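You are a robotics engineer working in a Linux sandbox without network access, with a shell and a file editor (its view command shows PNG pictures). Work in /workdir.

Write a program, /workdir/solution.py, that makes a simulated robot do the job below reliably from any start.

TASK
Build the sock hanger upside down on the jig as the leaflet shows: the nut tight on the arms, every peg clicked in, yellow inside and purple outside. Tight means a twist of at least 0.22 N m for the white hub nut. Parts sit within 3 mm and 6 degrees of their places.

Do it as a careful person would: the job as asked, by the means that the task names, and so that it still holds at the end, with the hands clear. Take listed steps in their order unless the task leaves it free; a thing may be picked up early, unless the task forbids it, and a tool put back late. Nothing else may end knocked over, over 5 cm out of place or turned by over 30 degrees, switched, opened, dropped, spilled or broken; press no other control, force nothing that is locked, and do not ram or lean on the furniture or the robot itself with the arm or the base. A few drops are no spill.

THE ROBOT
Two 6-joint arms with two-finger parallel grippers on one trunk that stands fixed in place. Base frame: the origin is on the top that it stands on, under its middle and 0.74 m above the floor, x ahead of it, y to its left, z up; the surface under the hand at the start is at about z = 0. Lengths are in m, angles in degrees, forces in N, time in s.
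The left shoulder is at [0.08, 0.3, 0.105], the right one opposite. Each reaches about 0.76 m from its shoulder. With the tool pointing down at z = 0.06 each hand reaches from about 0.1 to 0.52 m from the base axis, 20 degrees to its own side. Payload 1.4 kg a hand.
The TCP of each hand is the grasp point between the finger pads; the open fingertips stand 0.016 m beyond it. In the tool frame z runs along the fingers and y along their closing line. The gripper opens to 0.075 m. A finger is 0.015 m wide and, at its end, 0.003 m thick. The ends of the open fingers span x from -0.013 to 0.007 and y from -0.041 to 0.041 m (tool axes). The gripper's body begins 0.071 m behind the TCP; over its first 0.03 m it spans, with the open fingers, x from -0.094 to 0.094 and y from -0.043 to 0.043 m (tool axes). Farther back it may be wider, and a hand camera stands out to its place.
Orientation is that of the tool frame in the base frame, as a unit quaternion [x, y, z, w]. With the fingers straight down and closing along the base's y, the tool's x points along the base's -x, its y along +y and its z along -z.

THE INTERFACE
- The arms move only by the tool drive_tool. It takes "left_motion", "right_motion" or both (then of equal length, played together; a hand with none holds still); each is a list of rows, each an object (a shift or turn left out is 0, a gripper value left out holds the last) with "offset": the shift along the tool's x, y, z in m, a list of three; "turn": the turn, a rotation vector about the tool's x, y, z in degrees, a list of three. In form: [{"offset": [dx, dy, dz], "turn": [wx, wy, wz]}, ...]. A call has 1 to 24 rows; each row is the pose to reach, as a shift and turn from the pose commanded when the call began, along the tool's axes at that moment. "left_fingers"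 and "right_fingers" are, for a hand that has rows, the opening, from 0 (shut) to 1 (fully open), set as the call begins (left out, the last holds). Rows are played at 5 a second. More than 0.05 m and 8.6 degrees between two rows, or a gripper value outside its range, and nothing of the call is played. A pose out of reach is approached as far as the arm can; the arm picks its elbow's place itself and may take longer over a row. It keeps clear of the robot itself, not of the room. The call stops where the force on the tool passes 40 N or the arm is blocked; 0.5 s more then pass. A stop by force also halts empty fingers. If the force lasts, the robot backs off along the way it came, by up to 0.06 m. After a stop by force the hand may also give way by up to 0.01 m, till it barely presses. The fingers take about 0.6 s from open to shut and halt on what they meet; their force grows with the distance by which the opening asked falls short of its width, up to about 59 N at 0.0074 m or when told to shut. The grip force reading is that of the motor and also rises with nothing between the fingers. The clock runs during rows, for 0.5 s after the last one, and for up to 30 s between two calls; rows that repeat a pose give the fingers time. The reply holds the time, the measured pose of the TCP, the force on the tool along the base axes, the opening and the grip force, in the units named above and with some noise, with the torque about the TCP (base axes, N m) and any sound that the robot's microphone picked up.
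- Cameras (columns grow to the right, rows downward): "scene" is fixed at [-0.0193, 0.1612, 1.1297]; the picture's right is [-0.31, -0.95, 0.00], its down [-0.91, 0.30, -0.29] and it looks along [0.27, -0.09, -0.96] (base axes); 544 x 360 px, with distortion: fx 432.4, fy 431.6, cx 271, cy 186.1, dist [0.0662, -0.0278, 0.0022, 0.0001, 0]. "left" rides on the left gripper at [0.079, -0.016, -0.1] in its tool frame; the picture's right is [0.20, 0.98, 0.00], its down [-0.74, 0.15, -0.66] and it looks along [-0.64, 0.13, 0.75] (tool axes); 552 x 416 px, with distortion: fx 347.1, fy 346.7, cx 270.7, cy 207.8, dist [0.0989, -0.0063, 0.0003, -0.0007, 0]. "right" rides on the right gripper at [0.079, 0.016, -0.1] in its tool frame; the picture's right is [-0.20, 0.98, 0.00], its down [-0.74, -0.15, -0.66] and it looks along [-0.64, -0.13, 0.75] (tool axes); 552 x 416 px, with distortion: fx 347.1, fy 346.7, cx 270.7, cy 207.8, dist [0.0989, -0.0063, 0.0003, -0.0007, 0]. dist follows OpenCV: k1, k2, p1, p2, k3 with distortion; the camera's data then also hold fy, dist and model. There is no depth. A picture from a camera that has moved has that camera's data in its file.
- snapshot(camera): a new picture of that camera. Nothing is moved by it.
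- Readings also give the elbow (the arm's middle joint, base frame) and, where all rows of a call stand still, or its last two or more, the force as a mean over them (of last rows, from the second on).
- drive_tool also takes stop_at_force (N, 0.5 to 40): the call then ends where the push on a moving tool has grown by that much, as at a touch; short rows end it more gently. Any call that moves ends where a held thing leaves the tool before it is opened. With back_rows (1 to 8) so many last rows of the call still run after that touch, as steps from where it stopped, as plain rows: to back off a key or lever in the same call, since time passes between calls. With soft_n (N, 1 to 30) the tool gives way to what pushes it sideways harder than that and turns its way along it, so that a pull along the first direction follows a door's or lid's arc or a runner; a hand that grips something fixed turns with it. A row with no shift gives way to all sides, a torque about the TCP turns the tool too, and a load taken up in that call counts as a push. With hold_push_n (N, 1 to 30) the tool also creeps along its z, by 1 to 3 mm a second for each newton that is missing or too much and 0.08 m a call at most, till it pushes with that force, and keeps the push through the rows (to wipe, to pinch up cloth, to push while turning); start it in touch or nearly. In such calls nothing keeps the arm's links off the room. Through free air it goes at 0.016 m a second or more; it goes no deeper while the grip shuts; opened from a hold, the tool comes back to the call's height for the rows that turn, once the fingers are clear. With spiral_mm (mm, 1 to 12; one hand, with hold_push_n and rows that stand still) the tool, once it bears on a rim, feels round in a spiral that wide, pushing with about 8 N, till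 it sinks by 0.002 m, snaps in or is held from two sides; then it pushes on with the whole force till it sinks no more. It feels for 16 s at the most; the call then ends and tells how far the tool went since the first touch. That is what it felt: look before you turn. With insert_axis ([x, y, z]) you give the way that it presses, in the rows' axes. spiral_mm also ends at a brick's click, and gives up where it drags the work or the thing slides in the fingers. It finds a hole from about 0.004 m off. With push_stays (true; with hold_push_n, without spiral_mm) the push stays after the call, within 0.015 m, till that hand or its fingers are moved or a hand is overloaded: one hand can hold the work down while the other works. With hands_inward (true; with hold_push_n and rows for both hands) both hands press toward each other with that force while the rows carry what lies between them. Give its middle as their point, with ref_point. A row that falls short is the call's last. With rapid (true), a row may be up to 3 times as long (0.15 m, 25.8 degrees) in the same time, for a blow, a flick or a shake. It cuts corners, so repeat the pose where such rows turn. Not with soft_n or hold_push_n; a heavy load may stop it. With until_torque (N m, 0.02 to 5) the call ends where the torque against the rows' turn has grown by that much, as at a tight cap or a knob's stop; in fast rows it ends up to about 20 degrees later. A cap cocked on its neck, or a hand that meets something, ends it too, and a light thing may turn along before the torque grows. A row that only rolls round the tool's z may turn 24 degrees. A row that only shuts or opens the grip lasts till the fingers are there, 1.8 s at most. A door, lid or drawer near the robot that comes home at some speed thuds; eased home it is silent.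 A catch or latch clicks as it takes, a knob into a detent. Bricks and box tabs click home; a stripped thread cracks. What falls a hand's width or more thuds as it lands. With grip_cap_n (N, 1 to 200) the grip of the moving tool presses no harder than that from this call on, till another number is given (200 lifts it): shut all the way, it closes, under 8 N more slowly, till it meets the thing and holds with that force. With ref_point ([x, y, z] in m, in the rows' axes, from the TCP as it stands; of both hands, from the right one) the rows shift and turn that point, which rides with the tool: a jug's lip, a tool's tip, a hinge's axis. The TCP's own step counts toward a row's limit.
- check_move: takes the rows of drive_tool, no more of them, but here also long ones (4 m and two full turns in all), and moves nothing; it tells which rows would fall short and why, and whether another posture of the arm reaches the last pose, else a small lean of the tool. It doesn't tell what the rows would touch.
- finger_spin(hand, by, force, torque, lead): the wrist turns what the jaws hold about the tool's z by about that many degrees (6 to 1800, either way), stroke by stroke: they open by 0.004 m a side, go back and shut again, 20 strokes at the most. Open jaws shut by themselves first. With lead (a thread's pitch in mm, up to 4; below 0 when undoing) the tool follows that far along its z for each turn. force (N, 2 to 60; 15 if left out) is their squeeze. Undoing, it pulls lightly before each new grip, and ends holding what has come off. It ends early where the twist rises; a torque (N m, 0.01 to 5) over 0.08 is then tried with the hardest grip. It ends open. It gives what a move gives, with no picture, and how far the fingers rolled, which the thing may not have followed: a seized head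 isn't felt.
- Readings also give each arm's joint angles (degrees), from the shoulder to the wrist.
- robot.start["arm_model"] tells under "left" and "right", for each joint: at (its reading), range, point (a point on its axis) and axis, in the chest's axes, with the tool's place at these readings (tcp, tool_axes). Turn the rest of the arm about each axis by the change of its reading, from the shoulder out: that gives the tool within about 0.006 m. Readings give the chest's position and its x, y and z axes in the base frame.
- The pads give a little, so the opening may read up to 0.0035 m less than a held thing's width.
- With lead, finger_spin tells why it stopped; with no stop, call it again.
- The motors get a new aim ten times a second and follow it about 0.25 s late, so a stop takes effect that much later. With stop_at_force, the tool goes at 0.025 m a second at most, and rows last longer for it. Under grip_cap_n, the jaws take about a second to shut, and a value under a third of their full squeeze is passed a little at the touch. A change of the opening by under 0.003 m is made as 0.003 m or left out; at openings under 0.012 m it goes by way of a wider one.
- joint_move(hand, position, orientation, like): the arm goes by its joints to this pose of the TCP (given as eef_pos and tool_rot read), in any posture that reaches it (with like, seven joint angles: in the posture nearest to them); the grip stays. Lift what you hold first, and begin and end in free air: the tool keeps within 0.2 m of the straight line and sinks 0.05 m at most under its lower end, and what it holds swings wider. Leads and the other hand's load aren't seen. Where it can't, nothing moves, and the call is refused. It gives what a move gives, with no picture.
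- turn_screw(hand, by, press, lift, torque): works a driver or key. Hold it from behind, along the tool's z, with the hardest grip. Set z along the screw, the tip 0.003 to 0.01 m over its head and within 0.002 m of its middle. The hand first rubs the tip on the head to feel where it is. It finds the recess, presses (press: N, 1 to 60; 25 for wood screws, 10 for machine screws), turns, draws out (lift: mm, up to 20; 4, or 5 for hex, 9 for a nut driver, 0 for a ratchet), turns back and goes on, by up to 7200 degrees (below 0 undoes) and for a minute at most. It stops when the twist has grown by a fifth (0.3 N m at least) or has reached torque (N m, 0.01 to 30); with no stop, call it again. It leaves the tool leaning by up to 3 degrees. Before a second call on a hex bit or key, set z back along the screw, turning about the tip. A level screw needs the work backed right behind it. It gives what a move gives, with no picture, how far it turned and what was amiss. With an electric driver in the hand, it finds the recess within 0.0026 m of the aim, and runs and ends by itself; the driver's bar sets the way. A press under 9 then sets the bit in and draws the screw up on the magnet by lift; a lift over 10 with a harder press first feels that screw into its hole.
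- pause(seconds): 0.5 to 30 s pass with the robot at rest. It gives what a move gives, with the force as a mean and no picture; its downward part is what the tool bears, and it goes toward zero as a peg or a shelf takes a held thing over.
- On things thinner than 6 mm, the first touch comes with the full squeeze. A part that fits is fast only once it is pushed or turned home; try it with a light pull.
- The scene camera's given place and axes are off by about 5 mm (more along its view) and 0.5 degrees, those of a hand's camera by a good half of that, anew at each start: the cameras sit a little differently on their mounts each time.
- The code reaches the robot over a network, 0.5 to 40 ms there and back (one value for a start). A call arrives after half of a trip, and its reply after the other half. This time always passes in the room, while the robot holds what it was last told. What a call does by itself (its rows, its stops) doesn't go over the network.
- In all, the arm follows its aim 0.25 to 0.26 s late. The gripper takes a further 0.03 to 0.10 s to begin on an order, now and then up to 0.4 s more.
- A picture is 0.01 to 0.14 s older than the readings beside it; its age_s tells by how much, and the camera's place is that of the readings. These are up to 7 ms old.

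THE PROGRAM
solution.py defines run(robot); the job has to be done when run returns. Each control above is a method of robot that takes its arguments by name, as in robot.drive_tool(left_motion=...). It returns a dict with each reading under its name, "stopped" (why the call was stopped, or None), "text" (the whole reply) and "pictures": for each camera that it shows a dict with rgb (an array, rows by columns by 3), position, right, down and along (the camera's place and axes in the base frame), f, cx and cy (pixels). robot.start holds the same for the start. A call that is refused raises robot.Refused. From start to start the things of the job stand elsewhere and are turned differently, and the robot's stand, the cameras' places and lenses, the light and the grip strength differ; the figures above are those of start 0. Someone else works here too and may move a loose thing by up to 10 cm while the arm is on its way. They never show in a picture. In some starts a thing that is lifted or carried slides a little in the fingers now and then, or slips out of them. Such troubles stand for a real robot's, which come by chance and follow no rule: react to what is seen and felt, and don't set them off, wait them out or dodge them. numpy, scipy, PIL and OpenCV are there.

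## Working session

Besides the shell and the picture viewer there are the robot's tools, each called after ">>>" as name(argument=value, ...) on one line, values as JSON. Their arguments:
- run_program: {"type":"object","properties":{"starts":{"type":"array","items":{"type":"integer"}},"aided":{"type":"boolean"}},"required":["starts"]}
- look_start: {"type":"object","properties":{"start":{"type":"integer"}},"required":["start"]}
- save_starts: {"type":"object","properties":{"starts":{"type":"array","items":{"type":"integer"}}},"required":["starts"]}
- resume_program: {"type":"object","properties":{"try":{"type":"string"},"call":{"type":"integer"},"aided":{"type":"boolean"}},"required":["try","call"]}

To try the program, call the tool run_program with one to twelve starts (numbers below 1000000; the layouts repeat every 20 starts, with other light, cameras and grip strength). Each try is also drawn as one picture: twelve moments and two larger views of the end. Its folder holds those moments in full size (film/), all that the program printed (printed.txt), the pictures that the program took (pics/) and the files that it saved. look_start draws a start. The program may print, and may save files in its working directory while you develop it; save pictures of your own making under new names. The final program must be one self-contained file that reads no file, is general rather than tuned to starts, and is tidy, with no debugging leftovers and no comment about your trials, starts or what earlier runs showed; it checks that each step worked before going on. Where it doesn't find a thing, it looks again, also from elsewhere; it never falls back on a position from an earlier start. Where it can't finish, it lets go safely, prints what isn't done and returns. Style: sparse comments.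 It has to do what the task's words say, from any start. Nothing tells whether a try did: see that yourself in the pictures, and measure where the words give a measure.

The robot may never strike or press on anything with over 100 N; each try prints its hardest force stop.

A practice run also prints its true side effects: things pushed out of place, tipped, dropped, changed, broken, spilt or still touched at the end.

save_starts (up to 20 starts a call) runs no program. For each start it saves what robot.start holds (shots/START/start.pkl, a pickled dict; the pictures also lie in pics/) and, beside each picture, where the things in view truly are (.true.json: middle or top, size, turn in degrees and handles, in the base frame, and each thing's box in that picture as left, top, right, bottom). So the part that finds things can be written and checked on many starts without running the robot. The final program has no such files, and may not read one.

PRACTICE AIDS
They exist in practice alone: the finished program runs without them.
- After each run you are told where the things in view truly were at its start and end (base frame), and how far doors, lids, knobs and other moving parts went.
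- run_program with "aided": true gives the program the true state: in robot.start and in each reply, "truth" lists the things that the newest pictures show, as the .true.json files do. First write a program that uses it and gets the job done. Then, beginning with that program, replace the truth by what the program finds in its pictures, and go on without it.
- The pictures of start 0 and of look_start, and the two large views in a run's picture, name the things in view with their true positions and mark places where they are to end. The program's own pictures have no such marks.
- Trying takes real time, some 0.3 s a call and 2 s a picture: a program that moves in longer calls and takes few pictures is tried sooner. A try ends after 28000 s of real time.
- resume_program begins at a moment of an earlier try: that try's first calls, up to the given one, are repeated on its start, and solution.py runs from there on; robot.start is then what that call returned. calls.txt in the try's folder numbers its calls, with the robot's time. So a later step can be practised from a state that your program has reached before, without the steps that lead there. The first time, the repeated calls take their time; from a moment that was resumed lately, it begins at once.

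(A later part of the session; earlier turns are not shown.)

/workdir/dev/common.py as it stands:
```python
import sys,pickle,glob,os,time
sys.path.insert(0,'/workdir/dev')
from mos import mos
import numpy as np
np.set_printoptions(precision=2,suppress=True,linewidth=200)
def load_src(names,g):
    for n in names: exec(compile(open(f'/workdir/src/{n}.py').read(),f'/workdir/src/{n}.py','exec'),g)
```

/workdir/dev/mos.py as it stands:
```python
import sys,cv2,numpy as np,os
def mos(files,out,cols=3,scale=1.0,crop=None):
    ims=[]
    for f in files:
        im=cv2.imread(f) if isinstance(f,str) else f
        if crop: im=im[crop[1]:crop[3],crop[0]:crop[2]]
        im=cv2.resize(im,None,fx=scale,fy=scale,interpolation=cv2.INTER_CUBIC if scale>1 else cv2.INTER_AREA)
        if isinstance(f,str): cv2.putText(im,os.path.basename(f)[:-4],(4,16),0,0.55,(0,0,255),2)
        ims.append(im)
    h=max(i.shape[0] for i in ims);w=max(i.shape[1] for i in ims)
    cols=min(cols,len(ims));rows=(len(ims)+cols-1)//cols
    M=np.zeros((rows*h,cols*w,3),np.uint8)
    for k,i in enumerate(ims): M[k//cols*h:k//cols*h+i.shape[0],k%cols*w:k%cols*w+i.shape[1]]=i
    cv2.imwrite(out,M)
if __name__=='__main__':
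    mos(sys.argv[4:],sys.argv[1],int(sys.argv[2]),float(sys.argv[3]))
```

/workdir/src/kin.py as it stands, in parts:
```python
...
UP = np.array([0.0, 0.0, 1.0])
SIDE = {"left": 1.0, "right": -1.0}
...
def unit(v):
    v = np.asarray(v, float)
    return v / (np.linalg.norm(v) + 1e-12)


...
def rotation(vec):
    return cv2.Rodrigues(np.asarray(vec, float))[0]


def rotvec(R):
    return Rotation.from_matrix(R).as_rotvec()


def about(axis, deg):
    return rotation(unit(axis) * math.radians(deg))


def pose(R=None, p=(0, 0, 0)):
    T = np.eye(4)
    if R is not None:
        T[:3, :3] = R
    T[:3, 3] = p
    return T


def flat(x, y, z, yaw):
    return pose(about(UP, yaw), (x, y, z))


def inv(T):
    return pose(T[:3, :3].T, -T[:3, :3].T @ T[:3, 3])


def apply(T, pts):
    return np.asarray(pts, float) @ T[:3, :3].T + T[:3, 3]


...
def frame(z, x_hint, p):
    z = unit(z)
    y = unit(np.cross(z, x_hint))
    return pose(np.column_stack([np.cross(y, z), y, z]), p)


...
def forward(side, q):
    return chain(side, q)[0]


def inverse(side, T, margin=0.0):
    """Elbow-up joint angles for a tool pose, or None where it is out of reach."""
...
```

View /workdir/v/a.png

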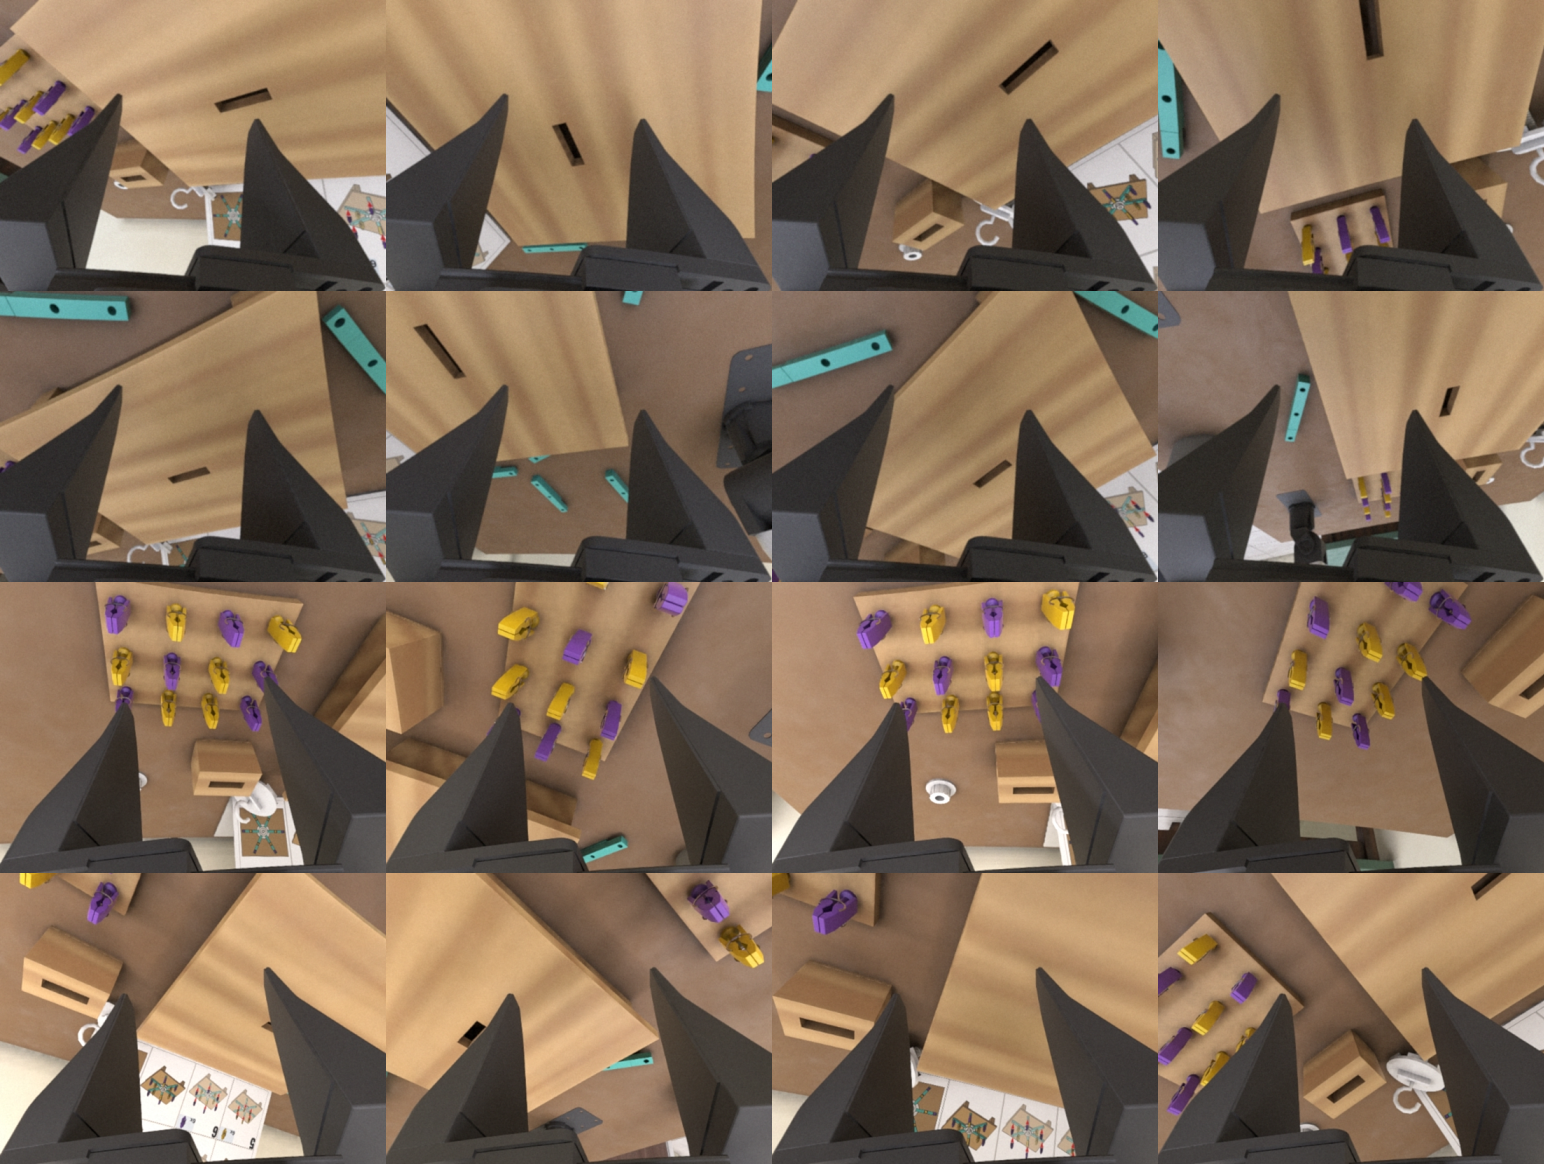

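```bash
cd /workdir; python3 - <<'E'
import sys; sys.path.insert(0,'dev')
from common import *
load_src(['kin'],globals())
def ray(p,uv):
    K=np.array([[p['f'],0,p['cx']],[0,p['fy'],p['cy']],[0,0,1]])
    n=cv2.undistortPoints(np.array(uv,float).reshape(-1,1,2),K,np.array(p['dist']))[:,0]
    return np.array(p['position']),n[:,:1]*p['right']+n[:,1:]*p['down']+p['along']
def bp(p,uv,z):
    o,d=ray(p,uv); return o+d*((z-o[2])/d[:,2:])
def tri(obs):
    A=np.zeros((3,3));b=np.zeros(3)
    for o,d in obs:
        d=unit(d[0]);M=np.eye(3)-np.outer(d,d);A+=M;b+=M@o
    return np.linalg.solve(A,b)
S={i:pickle.load(open(f'shots/{i}/start.pkl','rb'))['pictures']['scene'] for i in range(20)}
p=S[0]
f=lambda a,s=3:(np.array(a)+.5)/s-.5
for n,uv,z in (('jig',[(604,418),(909,324),(1016,596),(692,703)],.06),('slot',[(778,505),(826,490),(832,504),(782,519)],.06),('tray',[(1031,452),(1225,391),(1285,515),(1086,583)],.016),('block',[(962,313),(1057,281),(1082,336),(987,367)],.06),('bslot',[(995,323),(1047,307),(1054,322),(1001,338)],.06),('leaf',[(506,390),(920,257)],0),('leaftop',[(371,84)],.2),('leaftop',[(371,84)],.25),('plate',[(502,916),(728,843),(751,919),(522,999)],0.003),('post',[(932,875),(1057,868),(995,937)],0.04),('table',[(0,325),(420,208),(1632,790),(1240,920),(1330,0),(70,1080)],0)):
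    print(n,(bp(p,f(uv),z)*1e3).round().tolist())
import json
for i in range(20):
    t=[t for t in json.load(open(f'shots/{i}/pics/000_scene.true.json'))['things'] if 'peg' in t['name']]
    print(i,t[0]['centre'][:2],sorted(set(x['yaw'] for x in t)),end='; ')
L=pickle.load(open('runs/005_start7/log.pkl','rb'))
print()
for h in SIDE:
  for e in [e for e in L if e['kind']=='move' and e['tag']=='cal' and e['h']==h][:10:2]:
    q=inverse(h,e['cmd']);print(h,q,np.delete(e['r'][h+'_joint angles'],2)-q)
E
```

```text
jig [[467.0, 196.0, 60.0], [469.0, -92.0, 60.0], [199.0, -92.0, 60.0], [197.0, 196.0, 60.0]]
slot [[341.0, 75.0, 60.0], [341.0, 31.0, 60.0], [327.0, 30.0, 60.0], [327.0, 75.0, 60.0]]
tray [[331.0, -165.0, 16.0], [331.0, -356.0, 16.0], [203.0, -358.0, 16.0], [199.0, -166.0, 16.0]]
block [[464.0, -141.0, 60.0], [467.0, -234.0, 60.0], [408.0, -236.0, 60.0], [407.0, -144.0, 60.0]]
bslot [[445.0, -166.0, 60.0], [445.0, -216.0, 60.0], [429.0, -217.0, 60.0], [429.0, -166.0, 60.0]]
leaf [[551.0, 278.0, 0.0], [561.0, -140.0, 0.0]]
leaftop [[751.0, 292.0, 200.0]]
leaftop [[710.0, 285.0, 250.0]]
plate [[88.0, 399.0, 3.0], [85.0, 204.0, 3.0], [20.0, 204.0, 3.0], [20.0, 399.0, 3.0]]
post [[5.0, 52.0, 40.0], [-22.0, -46.0, 40.0], [-56.0, 21.0, 40.0]]
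table [[761.0, 708.0, 0.0], [764.0, 308.0, 0.0], [-109.0, -537.0, 0.0], [-107.0, -182.0, 0.0], [704.0, -635.0, 0.0], [78.0, 751.0, 0.0]]
0 [0.227, -0.19] [-90.0]; 1 [0.277, 0.11] [-90.0]; 2 [0.277, -0.24] [-90.0]; 3 [0.277, -0.09] [-90.0]; 4 [0.277, -0.19] [-90.0]; 5 [0.225, -0.19] [-90.0]; 6 [0.203, 0.094] [-135.0]; 7 [0.227, -0.14] [-90.0]; 8 [0.277, -0.09] [-90.0]; 9 [0.203, 0.094] [-135.0]; 10 [0.277, -0.09] [-90.0]; 11 [0.277, -0.29] [-90.0]; 12 [0.277, 0.01] [-90.0]; 13 [0.277, -0.14] [-90.0]; 14 [0.277, -0.19] [-90.0]; 15 [0.227, -0.14] [-90.0]; 16 [0.277, -0.09] [-90.0]; 17 [0.277, -0.19] [-90.0]; 18 [0.227, -0.24] [-90.0]; 19 [0.277, -0.24] [-90.0]; 
left [35.39  0.88 97.79 65.04 76.82 -8.28] [-0.09 -0.18  0.11  0.06  0.28  0.58]
left [44.61 12.23 77.69 82.1  91.59 70.73] [-0.11 -0.43  0.41 -0.2  -0.19 -0.23]
left [36.66  7.93 91.02 68.87 82.52 42.91] [ 0.04 -0.03  0.08 -0.17  0.08  0.09]
left [50.94 21.4  74.86 80.7  97.95 -7.88] [-0.04  0.2  -0.76  0.5  -0.25  0.28]
left [ 45.38   2.6   88.38  78.06  91.52 -98.53] [ 0.12  0.1   0.02 -0.16  0.08  0.03]
right [ 20.52 -13.84 105.86  83.03  87.22  -1.04] [-0.02 -0.16 -0.16  0.17  0.28  0.04]
right [ 15.73 -31.9  120.96  75.49  83.6  -75.65] [ 0.07 -0.1   0.04 -0.29 -0.    0.05]
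right [ 10.24 -17.13 110.12  82.08  79.05 -61.46] [ 0.06 -0.17  0.18 -0.08  0.05 -0.24]
right [ 26.71  -7.98 104.    82.26  93.28  20.14] [ 0.19  0.18  0.3  -0.36  0.12 -0.24]
right [ 17.33 -19.14 120.67  70.23  92.99  95.79] [-0.03  0.24 -0.27  0.17 -0.09 -0.09]
```

```bash
cd /workdir; cat > src/shape.py <<'E'


# ------------------------------------------------------------------ shapes
# Solids are convex lofts through rings of corners; their sizes are in mm.

def ring(x, y, z, r, n=16):
    a = np.arange(n) * 2 * math.pi / n
    return np.column_stack([x + r * np.cos(a), y + r * np.sin(a), np.full(n, float(z))])


def oblong(x0, x1, y0, y1, z):
    return np.array([[x0, y0, z], [x1, y0, z], [x1, y1, z], [x0, y1, z]], float)


def box(x0, x1, y0, y1, z0, z1):
    return np.array([oblong(x0, x1, y0, y1, z0), oblong(x0, x1, y0, y1, z1)])


def slab(length, width, z0, z1):
    return box(-length / 2, length / 2, -width / 2, width / 2, z0, z1)


def lathe(profile, x=0.0, y=0.0, n=16):
    return np.array([ring(x, y, z, r, n) for r, z in profile])


def extruded(outline_xz, width):
    return np.array([[(x, y, z) for x, z in outline_xz] for y in (-width / 2, width / 2)], float)


def rod(a, b, r):
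    axis = np.subtract(b, a)
    return apply(frame(axis, (0.01, 1, 0.02), a), lathe([(r, 0), (r, np.linalg.norm(axis))], n=10))


class Shape:
    """Convex solids and hole rims, with points sampled along their edges."""

    def __init__(self, solids, rims=(), step=0.8):
        self.solids = [np.asarray(s, float) / 1000 for s in solids]
        self.corners = np.concatenate([s.reshape(-1, 3) for s in self.solids])
        self.centre = (self.corners.min(0) + self.corners.max(0)) / 2
        self.radius = np.linalg.norm(self.corners - self.centre, axis=1).max()
        planes, self.first, edges = [], [], []
        for solid in self.solids:
            self.first.append(len(planes))
            self._add_solid(solid, planes, edges)
        for loop, normal in rims:
            loop, normal = np.asarray(loop) / 1000, np.array(normal, float)
            for a, b in zip(loop, np.roll(loop, -1, 0)):
                land = unit((a + b) / 2 - loop.mean(0))
                edges.append((a, b, normal, land, -normal, land, True))
        self.planes = np.array(planes)
        self._sample(edges, step / 1000)

    @staticmethod
    def _add_solid(solid, planes, edges):
        rings, n = solid.shape[:2]
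        pts = solid.reshape(-1, 3)
        faces = [list(range(n)), list(range((rings - 1) * n, rings * n))]
        faces += [[r * n + i, r * n + (i + 1) % n, (r + 1) * n + (i + 1) % n, (r + 1) * n + i]
                  for r in range(rings - 1) for i in range(n)]
        sides = {}
        for face in faces:
            middle = pts[face].mean(0)
            spokes = pts[face] - middle
            normal = unit(np.cross(spokes, np.roll(spokes, -1, 0)).sum(0) * 1e6)
            normal *= np.sign(normal @ (middle - pts.mean(0)))
            planes.append([*normal, -normal @ middle])
            for i, j in zip(face, face[1:] + face[:1]):
                land = unit(np.cross(normal, pts[j] - pts[i]))
                land *= np.sign(land @ (middle - pts[i]))
                sides.setdefault((min(i, j), max(i, j)), []).extend([normal, land])
        edges += [(pts[i], pts[j], *both, False) for (i, j), both in sides.items()]

    def _sample(self, edges, step):
        a, b, n1, land1, n2, land2, rim = (np.array(column) for column in zip(*edges))
        length = np.linalg.norm(b - a, axis=1)
        count = np.maximum(1, np.round(length / step)).astype(int)
        e = np.repeat(np.arange(len(a)), count)
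        t = np.concatenate([(np.arange(c) + 0.5) / c for c in count])[:, None]
        pts = a[e] * (1 - t) + b[e] * t
        keep = np.ones(len(e), bool)
        for normal, land in ((n1, land1), (n2, land2)):
            keep &= self.distance(pts - 1e-4 * land[e] - 3e-5 * normal[e]) > 0
        keep |= rim[e]
        e = e[keep]
        self.ends, self.edge, self.along = (a, b), e, t[keep]  # DEV
        self.points, self.rim = pts[keep], rim[e]
        self.tangents = ((b - a) / count[:, None])[e]
        self.normals, self.lands = (n1[e], n2[e]), (land1[e], land2[e])
        self.sharp = ((n1 * n2).sum(1) < 0.5)[e] & ~self.rim
        self.rank = (np.arange(len(e)) * 0.618034) % 1

    def distance(self, pts):
        d = pts @ self.planes[:, :3].T + self.planes[:, 3]
        return np.maximum.reduceat(d, self.first, axis=1).min(1)

    def blocks(self, eye, pts, slack=0.0):
        """Whether a solid lies on the way from the eye to within slack of each point."""
        rays = (pts - eye).astype(np.float32)
        start = (self.planes[:, :3] @ eye + self.planes[:, 3] + 4e-5).astype(np.float32)
        rate = rays @ self.planes[:, :3].T.astype(np.float32) + np.float32(1e-12)
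        t = -start / rate
        enter = np.maximum.reduceat(np.where(rate < 0, t, 0), self.first, axis=1)
        leave = np.minimum.reduceat(np.where(rate > 0, t, 9), self.first, axis=1)
        end = 1 - slack / np.linalg.norm(rays, axis=1, keepdims=True)
        return (np.maximum(enter, 0) < np.minimum(leave, end)).any(1)

    def outline(self, eye):
        """Edge samples that face the eye, which are silhouette, and the way onto their face."""
        look = eye - self.points
        front1, front2 = ((look * n).sum(1) > 0 for n in self.normals)
        contour = np.where(self.rim, front1, front1 != front2)
        index = np.flatnonzero(contour | (self.sharp & front1 & front2))
        land = np.where(front1[index, None], self.lands[0][index], self.lands[1][index])
        return index, contour[index], land
E
cat > dev/geo.py <<'E'
# offline parametric models + batch fit
from common import *
load_src(['kin','shape'],globals())
import json
PAR=dict(
 jig=dict(L=290,W=270,top=60,th=12,rx0=105,rx1=125,ry=135,sl=44,sw=13),
 tray=dict(L=190,W=136,top=16),
 block=dict(L=90,W=60,top=60,sl=50,sw=16),
 arm=dict(x0=-8,xs=25,x1=115,w=14,h=15,hs=5,h1=52,h2=104,r0=3.4,r1=3.2),
 nut=dict(R=27,f=3,r=17,h=22,b=8.3),
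 peg=dict(cr=6.5,ch=2.5,w=10,x0=8.5,z0=5,x1=7,z1=22,x2=7.5,z2=42,x3=3.5,z3=52),
 hub=dict(R=42,t=5,wi=28,wo=38,ch=7.5,wh=11,pr=2.8,pR=23,ph=13,sr=8,sh=45,kl=42,kw=11,kh=10,hr=13,hz=-37,hw=2.8),
)
if os.path.exists('/workdir/dev/par.json'):
    for k,v in json.load(open('/workdir/dev/par.json')).items(): PAR[k].update(v)
def build(n,p):
    class P: pass
    P=type('P',(),p)
    if n=='jig': return Shape([slab(P.L,P.W,P.top-P.th,P.top),box(P.rx0,P.rx1,-P.ry,P.ry,0,P.top-P.th),box(-P.rx1,-P.rx0,-P.ry,P.ry,0,P.top-P.th)],[(slab(P.sl,P.sw,0,P.top)[1],UP)],1.5)
    if n=='tray': return Shape([slab(P.L,P.W,0,P.top)],[],1.5)
    if n=='block': return Shape([slab(P.L,P.W,0,P.top)],[(slab(P.sl,P.sw,0,P.top)[1],UP)],1.5)
    if n=='arm': return Shape([box(P.x0,P.xs,-P.w/2,P.w/2,P.hs,P.h),box(P.xs,P.x1,-P.w/2,P.w/2,0,P.h)],[(ring(x,0,P.h,r),UP) for x,r in ((0,P.r0),(P.h1,P.r1),(P.h2,P.r1))])
    if n=='nut': return Shape([lathe([(P.R,0),(P.R,P.f)],n=40),lathe([(P.r,P.f),(P.r,P.h)],n=32)],[(ring(0,0,P.h,P.b,24),UP)])
    if n=='peg':
        sym=lambda o:o+[(-x,z) for x,z in o[::-1]]
        return Shape([lathe([(P.cr,0),(P.cr,P.ch)]),extruded(sym([(P.x0,P.z0),(P.x1,P.z1)]),P.w),extruded(sym([(P.x1,P.z1),(P.x2,P.z2),(P.x3,P.z3)]),P.w)])
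    if n=='hub':
        S=[lathe([(P.R,0),(P.R,P.t)],n=48),lathe([(P.sr,P.t),(P.sr,P.sh-2),(P.sr-2,P.sh)]),slab(P.kl,P.kw,-P.kh,0)]
        half=lambda x:x*math.tan(math.pi/6)-P.ch/math.cos(math.pi/6)
        for k in range(6):
            w=np.array([[(P.wi,-half(P.wi),z),(P.wo,-half(P.wo),z),(P.wo,half(P.wo),z),(P.wi,half(P.wi),z)] for z in (P.t,P.wh)])
            S+=[w@about(UP,30+60*k).T,lathe([(P.pr,P.t),(P.pr,P.ph-1),(P.pr-1,P.ph)],P.pR,0,12)@about(UP,60*k).T]
        path=[(0,0,-P.kh)]+[(P.hr*math.sin(a),0,P.hz+P.hr*math.cos(a)) for a in np.radians(np.arange(0,271,30))]
        return Shape(S+[rod(a,b,P.hw) for a,b in zip(path,path[1:])])
class Pic:
    def __init__(s,p,hand=True):
        s.K=np.array([[p['f'],0,p['cx']],[0,p['fy'],p['cy']],[0,0,1]]); H,W=p['rgb'].shape[:2]
        mx,my=cv2.initUndistortRectifyMap(s.K,np.array(p['dist'],float),None,s.K,(W,H),cv2.CV_32FC1)
        s.u8=cv2.remap(p['rgb'],mx,my,cv2.INTER_CUBIC,borderMode=cv2.BORDER_REPLICATE)
        s.ok=(mx>4)&(mx<W-5)&(my>4)&(my<H-5)
        U,_,V=np.linalg.svd(np.column_stack([p['right'],p['down'],p['along']])); s.C0=pose(U@V,p['position']); s.C=s.C0.copy()
        if hand:
            g=cv2.GaussianBlur(s.u8.astype(np.float32),(0,0),1.2); dark=((g.max(2)-g.min(2))<0.24*g.max(2))&(g.max(2)<115)|(g.max(2)<35)
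            lab,n=ndimage.label(ndimage.binary_opening(dark,iterations=2)); m=np.isin(lab,[l for l in np.unique(lab[-3]) if l])
            s.ok&=~ndimage.binary_dilation(ndimage.binary_fill_holes(m),iterations=6)
    def px(s,X):
        c=(X-s.C[:3,3])@s.C[:3,:3]; z=np.maximum(c[:,2:],1e-3); return c[:,:2]/z*s.K[[0,1],[0,1]]+s.K[:2,2],c
def samples(pic,objs,SH):
    out=[]
    for k,(n,T) in enumerate(objs):
        sh=SH[n]; eye=apply(inv(T),pic.C[:3,3]); idx,con,land=sh.outline(eye)
        X=apply(T,sh.points[idx]); uv,c=pic.px(X); t=pic.px(X+sh.tangents[idx]@T[:3,:3].T)[0]-uv; l=np.linalg.norm(t,axis=1)
        ok=(c[:,2]>0.03)&(c[:,2]<0.5)&(uv[:,0]>0)&(uv[:,0]<pic.ok.shape[1]-1)&(uv[:,1]>0)&(uv[:,1]<pic.ok.shape[0]-1)&(sh.rank[idx]<l/4)
        ok[ok]=pic.ok[uv[ok,1].astype(int),uv[ok,0].astype(int)]
        for n2,T2 in objs:
            if ok.any(): ok[ok]=~SH[n2].blocks(apply(inv(T2),pic.C[:3,3]),apply(inv(T2),X[ok]),0.0005)
        if not ok.any(): continue
        nr=(t[:,::-1]*(1,-1)/l[:,None].clip(1e-9))[ok]; ins=pic.px(X[ok]+1e-4*land[ok]@T[:3,:3].T)[0]-uv[ok]
        nr*=-np.sign((nr*ins).sum(1))[:,None]
        out.append((k,idx[ok],uv[ok],nr))
    return out
def measure(img,uv,nr,R):
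    s=np.arange(-R-1,R+1.01,0.5); pts=(uv[:,None]+nr[:,None]*s[:,None]).astype(np.float32); tt=(nr[:,::-1]*(1,-1))[:,None].astype(np.float32)
    pr=sum(cv2.remap(img,pts+k*tt,None,cv2.INTER_CUBIC,borderMode=cv2.BORDER_REPLICATE) for k in (-1.2,0,1.2))/3
    g=np.linalg.norm(pr[:,2:]-pr[:,:-2],axis=2); s=s[1:-1]
    pk=(g[:,1:-1]>=g[:,2:])&(g[:,1:-1]>g[:,:-2]); sc=g[:,1:-1]*pk*np.exp(-(s[1:-1]/R)**2); j=sc.argmax(1)+1; i=np.arange(len(j))
    a,b,c=g[i,j-1],g[i,j],g[i,j+1]; off=s[j]+0.25*(a-c)/(a-2*b+c-1e-9)
    return np.clip(off,-R,R),np.clip((sc.max(1)-4)/12,0,1)
def draw(pic,objs,SH,scale=2):
    im=cv2.resize(pic.u8[...,::-1],None,fx=scale,fy=scale,interpolation=cv2.INTER_CUBIC)
    for k,idx,uv,nr in samples(pic,objs,SH):
        for u in uv: cv2.circle(im,tuple((((u+.5)*scale-.5)*16).astype(int).tolist()),14,(255,0,0),-1,cv2.LINE_AA,4)
    return im
def step(T,d): return T@pose(rotation(d[3:]),d[:3])
def rows(pic,T,x,nr):
    X=apply(T,x); uv,c=pic.px(X); f=pic.K[0,0]
    g=np.column_stack([nr*f/c[:,2:],-(nr*c[:,:2]).sum(1)*f/c[:,2]**2]); gl=g@pic.C[:3,:3].T@T[:3,:3]
    return -np.hstack([g,np.cross(c,g)]),np.hstack([gl,np.cross(x,gl)]),gl
def fitcam(pic,objs,SH,Rs=(25,18,12,8,5,3,3),sig=(0.01,0.05)):
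    img=cv2.GaussianBlur(pic.u8.astype(np.float32),(0,0),0.7)
    for R in Rs:
        J=[];r=[];w=[]
        for k,idx,uv,nr in samples(pic,objs,SH):
            n,T=objs[k]; o,ww=measure(img,uv,nr,R); J.append(rows(pic,T,SH[n].points[idx],nr)[0]); r.append(o); w.append(ww)
        if not J: return 0
        J,r,w=map(np.concatenate,(J,r,w)); d=np.zeros(6)
        for s in (R/2,R/3,R/5,R/7):
            W=w/(1+((r-J@d)/max(s,.4))**2)**2; H=J.T*W@J; d=np.linalg.solve(H/R**2*4+np.diag(np.repeat(sig,3)**-2.),J.T*W@r/R**2*4)
        pic.C=step(pic.C,d)
    pic.H=H
    return ((abs(r-J@d)<1)*w).sum()/len(w)
def bundle(scenes,free,iters=(4,3,2,2),fixobj=()):
    """scenes: list of (pics,objs,objsig)"""
    for R in iters:
        SH={n:build(n,PAR[n]) for n in PAR}; D={}
        for j,(n,p) in enumerate(free):
            s2=build(n,{**PAR[n],p:PAR[n][p]+0.1}); s=SH[n]; D.setdefault(n,[]).append((j,(s2.ends[0][s.edge]*(1-s.along)+s2.ends[1][s.edge]*s.along-s.points)/0.1))
        nf=len(free); N=nf+6*sum(len(sc[1]) for sc in scenes); H=np.zeros((N,N)); b=np.zeros(N); back=[]; o0=nf; allr=[]
        H[range(nf),range(nf)]+=0.3
        for pics,objs,sig in scenes:
            for k in range(len(objs)): H[range(o0+6*k,o0+6*k+6),range(o0+6*k,o0+6*k+6)]+=np.array(sig[k])**-2.
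            for pic in pics:
                img=cv2.GaussianBlur(pic.u8.astype(np.float32),(0,0),0.7); A=np.diag(np.repeat((0.005,0.02),3)**-2.); B=np.zeros((6,N)); a=np.zeros(6)
                for k,idx,uv,nr in samples(pic,objs,SH):
                    n,T=objs[k]; r,w=measure(img,uv,nr,R); Jc,Jo,gl=rows(pic,T,SH[n].points[idx],nr); allr.append(r[w>.5]); w=w/(1+(r/(R/3))**2)
                    cols=list(range(o0+6*k,o0+6*k+6))+[j for j,_ in D.get(n,[])]; Jo=np.column_stack([Jo]+[(gl*d[idx]).sum(1) for _,d in D.get(n,[])])
                    A+=Jc.T*w@Jc; a+=Jc.T*w@r; B[:,cols]+=Jc.T*w@Jo; H[np.ix_(cols,cols)]+=Jo.T*w@Jo; b[cols]+=Jo.T*w@r
                Ai=np.linalg.inv(A); H-=B.T@Ai@B; b-=B.T@Ai@a; back.append((pic,Ai,B,a)); pic.H=A
            o0+=6*len(objs)
        d=np.linalg.solve(H,b)
        for pic,Ai,B,a in back: pic.C=step(pic.C,Ai@(a-B@d))
        for j,(n,p) in enumerate(free): PAR[n][p]+=d[j]
        o0=nf
        for pics,objs,sig in scenes:
            for k in range(len(objs)): objs[k]=(objs[k][0],step(objs[k][1],d[o0:o0+6])); o0+=6
        print('R',R,'mad',np.median(abs(np.concatenate(allr))).round(3))
    for n in dict(free): print(n,{k:round(float(v),2) for k,v in PAR[n].items()})
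def savepar(): json.dump(PAR,open('/workdir/dev/par.json','w'))
def scene_objs(tr):
    p0=[t for t in tr if 'yellow' in t['name']][0]; B=flat(*p0['centre'][:2],0,p0['yaw']+90)@flat(0.048,-0.075,0,0)
    objs=[('jig',B@flat(0.065,0.315,0,-90)),('tray',B@flat(0,0,0,-90)),('block',B@flat(0.17,0.07,0,-90))]
    objs+=[('peg',B@flat(x,y,PAR['tray']['top']/1000,-90)) for x in (-.048,0,.048) for y in (-.075,-.025,.025,.075)]
    for t in tr:
        if 'arm' in t['name']: objs.append(('arm',flat(*t['centre'][:2],0,t['yaw'])@flat(-(PAR['arm']['x0']+PAR['arm']['x1'])/2000,0,0,0)))
        if 'nut' in t['name']: objs.append(('nut',flat(*t['centre'][:2],0,t['yaw'])))
    return objs
E
cat > dev/c1.py <<'E'
from geo import *
SH={n:build(n,PAR[n]) for n in PAR}
L=pickle.load(open('runs/005_start7/log.pkl','rb'))
objs=scene_objs(L[0]['r']['truth']); ims=[]
for h in SIDE:
    for e in [e for e in L if e['kind']=='snap' and e['tag']=='cal' and e['h']==h][3::4]:
        pic=Pic(e['pic']); s=fitcam(pic,objs,SH); D=inv(pic.C0)@pic.C
        print(h,round(s,2),D[:3,3]*1e3,np.degrees(rotvec(D[:3,:3]))); ims.append(draw(pic,objs,SH,1))
mos(ims,'v/a.png',4,0.8)
E
time python3 dev/c1.py
```

```text
left 0.67 [-2.68 -8.29 11.3 ] [-1.22  2.42  1.49]
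left 0.41 [  1.51 -13.26   5.28] [-0.55 -0.57 -2.62]
left 0.55 [ 5.86 -9.47  3.28] [ 0.79  0.11 -1.31]
left 0.44 [ -2.95  -1.97 -14.33] [ 0.34  1.05 -0.18]
left 0.63 [-3.79 -5.82  4.18] [ 1.13 -0.04 -1.24]
left 0.57 [3.89 7.96 2.5 ] [ 2.78  0.02 -1.46]
right 0.42 [ 0.45 -3.62  2.91] [0.86 0.5  2.65]
right 0.45 [1.33 3.9  4.97] [ 1.29 -2.12  0.49]
right 0.51 [-2.8   6.16  5.86] [ 2.98 -1.45  0.92]
right 0.42 [-2.13  0.24  7.07] [2.03 1.35 3.37]
right 0.56 [ 5.73 -0.43 12.93] [ 1.14 -4.47 -1.27]
right 0.59 [-6.14  2.82  8.4 ] [ 3.56 -1.04  0.05]
real	0m3.185s
user	0m3.408s
sys	0m0.108s
```

View /workdir/v/a.png

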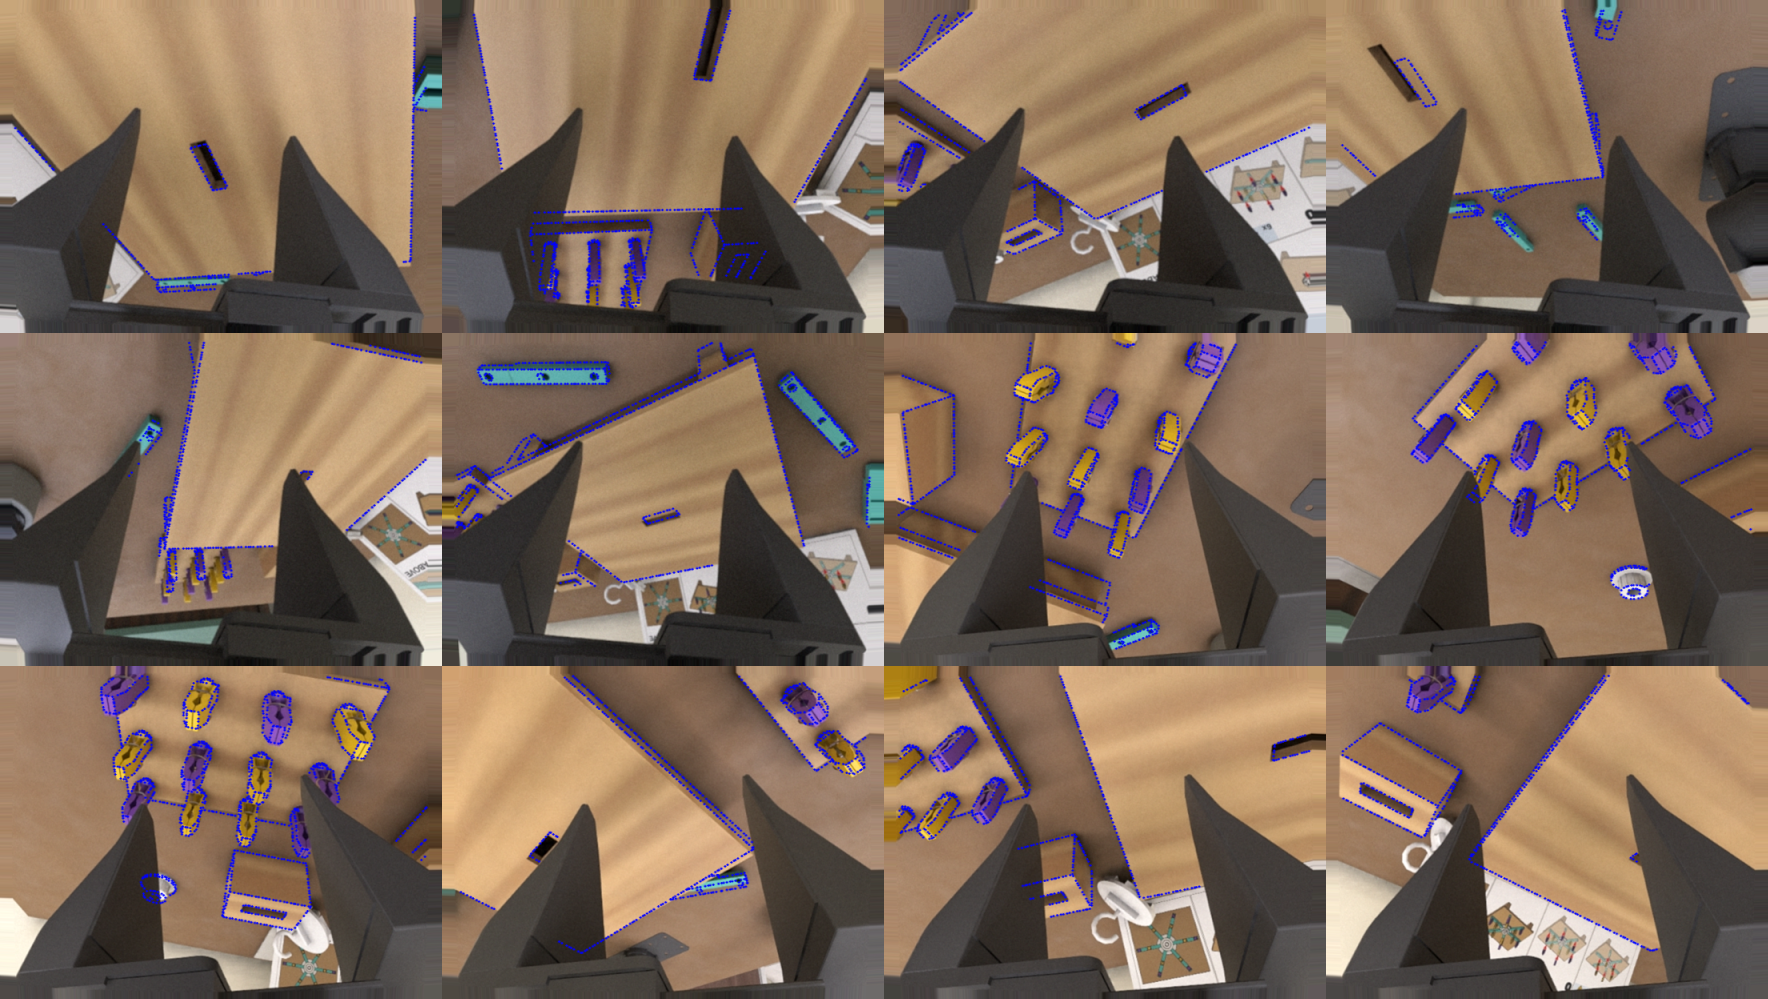

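```bash
cd /workdir; cat >> dev/geo.py <<'E'
def kinfit(pics,h,model=None,n=12,sig=None,show=True):
    def base(th,p):
        return step(forward(h,p.q+th[:6])@inv(forward(h,p.q))@p.C0,np.r_[th[6:9]*1e-3,np.radians(th[9:12])])
    model=model or base; sig=np.r_[[3]*6,[4]*3,[.4]*3] if sig is None else sig
    Ls=[np.linalg.cholesky(np.linalg.inv(np.linalg.inv(p.H+1e-3*np.eye(6))*2+np.diag(np.repeat((0.001,0.004),3)**2))).T for p in pics]
    def err(th,p):
        D=inv(model(th,p))@p.C; return np.r_[D[:3,3],rotvec(D[:3,:3])]
    s=least_squares(lambda th:np.concatenate([L@err(th,p) for L,p in zip(Ls,pics)]+[th/sig]),np.zeros(len(sig)),loss='cauchy',f_scale=1.5)
    if show: print(h,s.x,'med',np.median(abs(s.fun)).round(2))
    return (lambda p:model(s.x,p)),s
def objsig(objs): return [[1e-4,1e-4,1e-6,1e-6,1e-6,1e-3] if n=='peg' else [.005,.005,1e-6,1e-6,1e-6,.02] for n,_ in objs]
E
cat > dev/c2.py <<'E'
from geo import *
PAR['jig'].update(rx0=110,rx1=125,ry=125)
scenes=[]
for st in (7,15,10):
    L=pickle.load(open(f'runs/005_start{st}/log.pkl','rb')); objs=scene_objs(L[0]['r']['truth']); pics=[]
    for e in L:
        if e['kind']=='snap' and e['tag']=='cal':
            p=Pic(e['pic']); p.h=e['h']; p.q=np.delete(e['r'][p.h+'_joint angles'],2); pics.append(p)
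    scenes.append((pics,objs,objsig(objs)))
for it in range(3):
    SH={n:build(n,PAR[n]) for n in PAR}
    for pics,objs,_ in scenes:
        for k,(n,T) in enumerate(objs):
            if n=='peg': T[2,3]=PAR['tray']['top']/1000
        for h in SIDE:
            ps=[p for p in pics if p.h==h]
            if it==0:
                for p in ps: fitcam(p,objs,SH)
            m,_=kinfit(ps,h)
            for p in ps: p.C=m(p); fitcam(p,objs,SH,(8,5,3),(0.003,0.01))
    bundle(scenes,[(n,k) for n in ('jig','tray','block','arm','peg') for k in PAR[n]],(8,6,4,3) if it<2 else (3,2,2))
savepar(); pickle.dump(scenes,open('dev/scenes.pkl','wb'))
SH={n:build(n,PAR[n]) for n in PAR}
for pics,objs,_ in scenes: print([(n,(T[:2,3]*1e3).round(1).tolist()) for n,T in objs[:4]])
pics,objs,_=scenes[1]
mos([draw(pics[i],objs,SH,1.5) for i in (15,22,25,41)],'v/a.png',2,1)
E
time python3 dev/c2.py | tail -20
```

```text
block {'L': 90.09, 'W': 59.96, 'top': 62.19, 'sl': 52.11, 'sw': 15.66}
arm {'x0': -8.36, 'xs': 25.71, 'x1': 114.74, 'w': 14.03, 'h': 10.41, 'hs': 9.67, 'h1': 53.54, 'h2': 104.08, 'r0': 3.62, 'r1': 3.25}
peg {'cr': 6.43, 'ch': -0.33, 'w': 12.0, 'x0': 7.58, 'z0': 2.94, 'x1': 8.4, 'z1': 10.46, 'x2': 6.53, 'z2': 39.67, 'x3': 3.59, 'z3': 51.63}
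left [-0.81  0.42  0.97  0.07 -0.33  0.47  0.81  1.75 -3.57 -0.3  -0.09 -0.11] med 0.69
right [-0.67  1.24 -0.96  1.85 -0.34  1.19 -4.06  0.78  6.21  0.09 -0.01  0.11] med 0.68
left [ 1.36  0.6   0.46 -0.98  2.28 -4.7   0.45  0.2  -7.11 -0.33  0.12  0.16] med 0.72
right [-1.15  0.34  0.53  0.39 -1.5   0.52 -1.23  0.54  7.68  0.19  0.16  0.19] med 0.71
left [-2.07 -0.57  0.06  0.26 -2.92  0.24  2.89  3.64 -0.14  1.46  0.07 -0.01] med 1.93
right [-0.95  1.74 -1.44  2.43 -0.3   0.17 -3.15  3.69 -0.    0.16  0.25  0.35] med 0.77
R 3 mad 0.27
R 2 mad 0.226
R 2 mad 0.205
jig {'L': 292.42, 'W': 271.89, 'top': 67.91, 'th': 11.19, 'rx0': 114.95, 'rx1': 121.94, 'ry': 125.21, 'sl': 47.53, 'sw': 13.12}
tray {'L': 190.67, 'W': 132.28, 'top': 14.94}
block {'L': 90.16, 'W': 59.98, 'top': 62.39, 'sl': 52.18, 'sw': 15.67}
arm {'x0': -8.55, 'xs': 26.5, 'x1': 114.77, 'w': 14.1, 'h': 12.56, 'hs': 12.61, 'h1': 56.2, 'h2': 102.93, 'r0': 3.55, 'r1': 3.25}
peg {'cr': 6.57, 'ch': -0.07, 'w': 11.88, 'x0': 7.53, 'z0': 2.47, 'x1': 8.52, 'z1': 10.67, 'x2': 6.47, 'z2': 40.52, 'x3': 3.59, 'z3': 51.74}
[('jig', [340.1, 101.3]), ('tray', [274.9, -214.9]), ('block', [445.4, -144.7]), ('peg', [227.1, -290.4])]
[('jig', [340.0, 101.1]), ('tray', [274.9, -215.0]), ('block', [445.4, -144.8]), ('peg', [227.1, -290.4])]
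[('jig', [390.2, 151.4]), ('tray', [324.8, -165.0]), ('block', [495.4, -94.9]), ('peg', [277.0, -240.3])]
real	1m43.099s
user	2m16.378s
sys	0m0.496s
```

View /workdir/v/a.png

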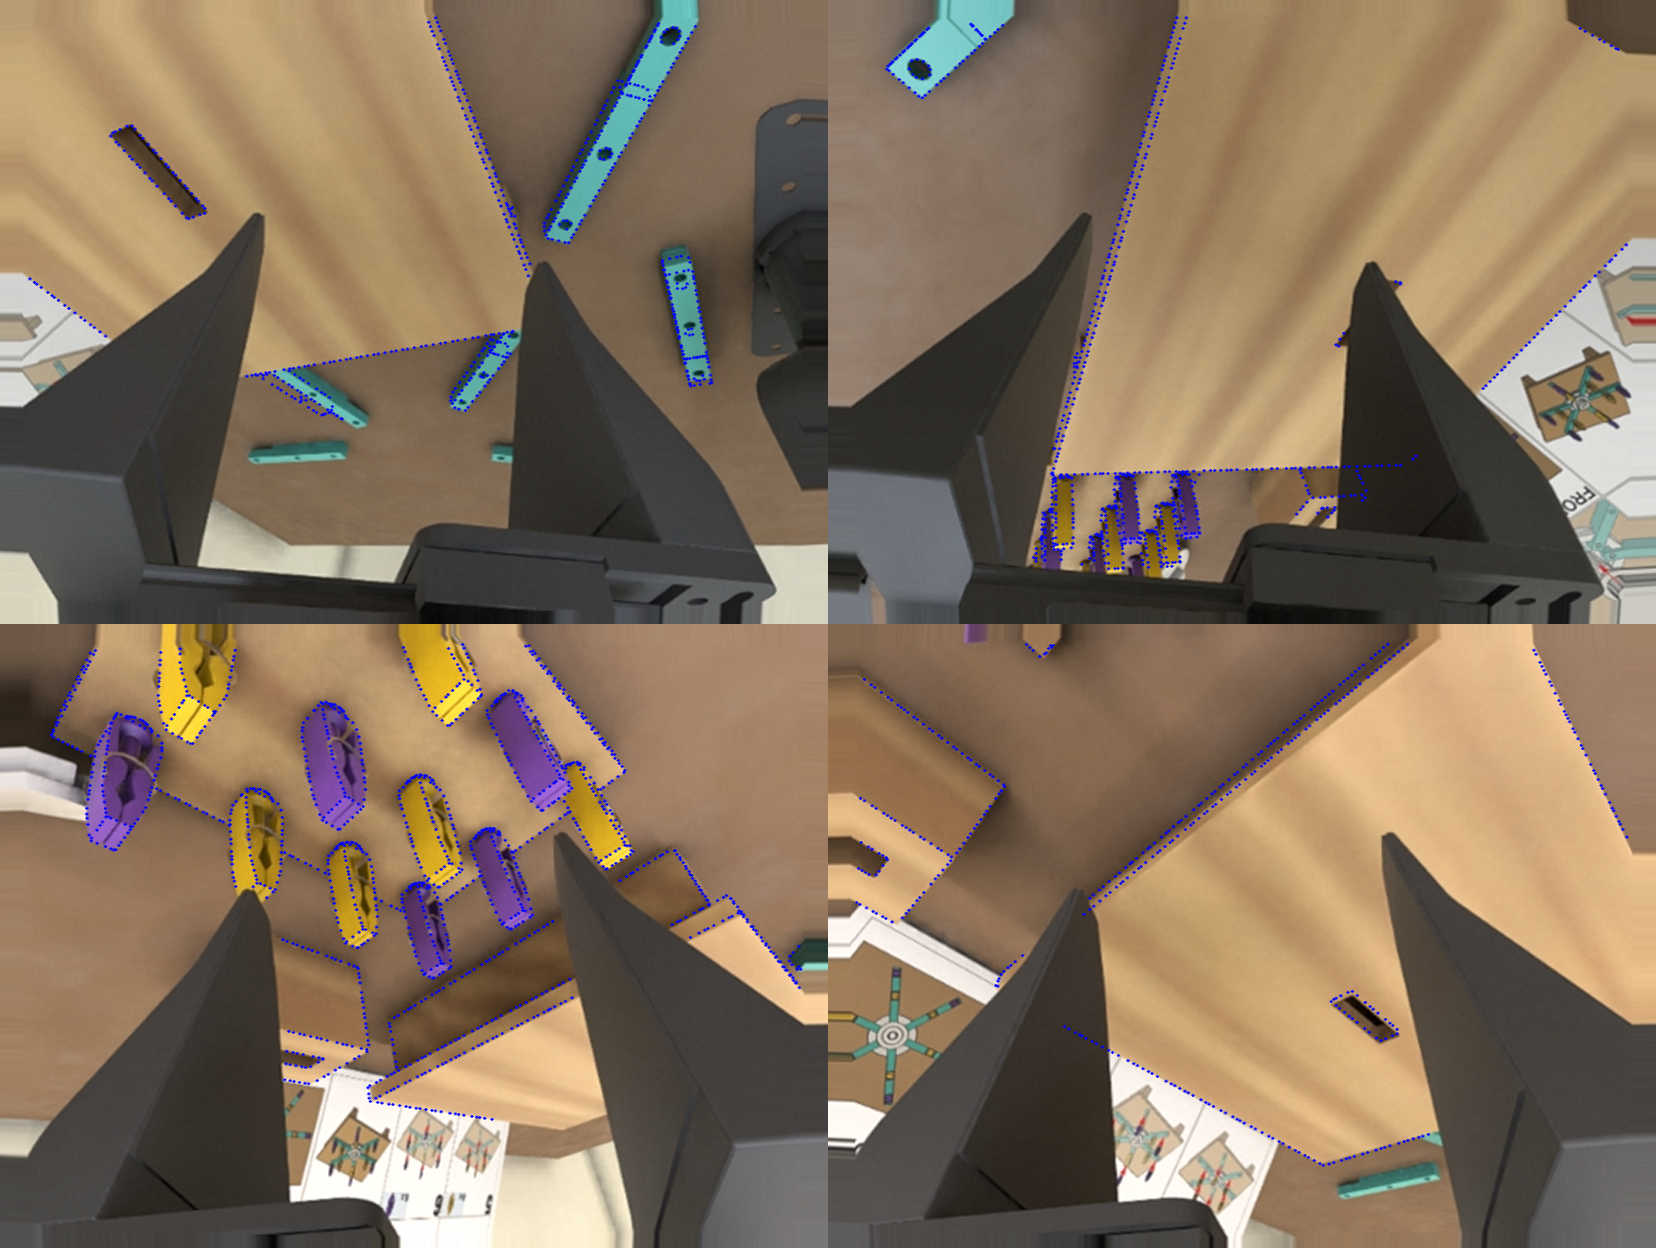

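```bash
cd /workdir; python3 - <<'E'
s=open('dev/c2.py').read()
s=s.replace("PAR['jig'].update(rx0=110,rx1=125,ry=125)","PAR['jig'].update(L=290,W=270,top=70,th=10,rx0=100,rx1=120,ry=125,sl=45,sw=12);PAR['arm'].update(h=15,hs=5,h1=58,h2=103,x0=-8.5,x1=114.5);PAR['peg'].update(ch=2);PAR['tray'].update(top=16)")
s=s.replace("for k in PAR[n]]","for k in PAR[n] if k not in ('h','ch','rx0')]").replace("(8,6,4,3) if it<2","(4,3,3,2) if it<2")
open('dev/c2.py','w').write(s)
E
time python3 dev/c2.py | tail -17
```

```text
left [-0.39  0.69 -0.11  0.97 -0.15  0.87  0.82  2.04 -0.49 -0.15 -0.08 -0.12] med 0.37
right [-0.92  1.21 -1.04  1.95 -0.34  0.94 -2.56 -0.29  5.25 -0.01 -0.02  0.09] med 0.66
left [ 1.62  0.72  0.19 -0.79  2.48 -4.51  0.58  2.33 -6.45 -0.17  0.09  0.13] med 0.55
right [-1.17  0.2   0.38  0.69 -1.44  0.51  0.22 -0.86  8.07  0.18  0.16  0.15] med 0.66
left [-1.84  0.54 -0.47  1.51 -1.96  2.83  4.4  -0.73  1.3  -0.12  0.16 -0.  ] med 0.48
right [-1.14  1.55 -2.06  3.13 -0.39 -0.05 -2.04  0.81  2.06  0.05  0.26  0.3 ] med 0.55
R 3 mad 0.137
R 2 mad 0.139
R 2 mad 0.134
jig {'L': 290.13, 'W': 270.05, 'top': 69.55, 'th': 11.27, 'rx0': 100.0, 'rx1': 119.75, 'ry': 124.63, 'sl': 47.19, 'sw': 13.08}
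tray {'L': 190.42, 'W': 132.21, 'top': 15.63}
block {'L': 89.93, 'W': 60.01, 'top': 63.33, 'sl': 51.99, 'sw': 15.69}
arm {'x0': -8.45, 'xs': 22.19, 'x1': 113.78, 'w': 13.98, 'h': 15.0, 'hs': 5.58, 'h1': 55.95, 'h2': 101.83, 'r0': 3.53, 'r1': 3.36}
peg {'cr': 6.39, 'ch': 2.0, 'w': 11.84, 'x0': 6.86, 'z0': 1.21, 'x1': 8.57, 'z1': 11.11, 'x2': 6.27, 'z2': 42.24, 'x3': 3.58, 'z3': 51.98}
[('jig', [339.6, 100.3]), ('tray', [275.0, -215.0]), ('block', [445.1, -144.7]), ('peg', [227.1, -290.2])]
[('jig', [339.6, 100.4]), ('tray', [275.0, -214.9]), ('block', [445.1, -144.7]), ('peg', [227.1, -290.2])]
[('jig', [389.9, 150.4]), ('tray', [325.0, -165.0]), ('block', [495.2, -94.8]), ('peg', [277.0, -240.2])]
real	1m40.910s
user	2m13.718s
sys	0m0.504s
```

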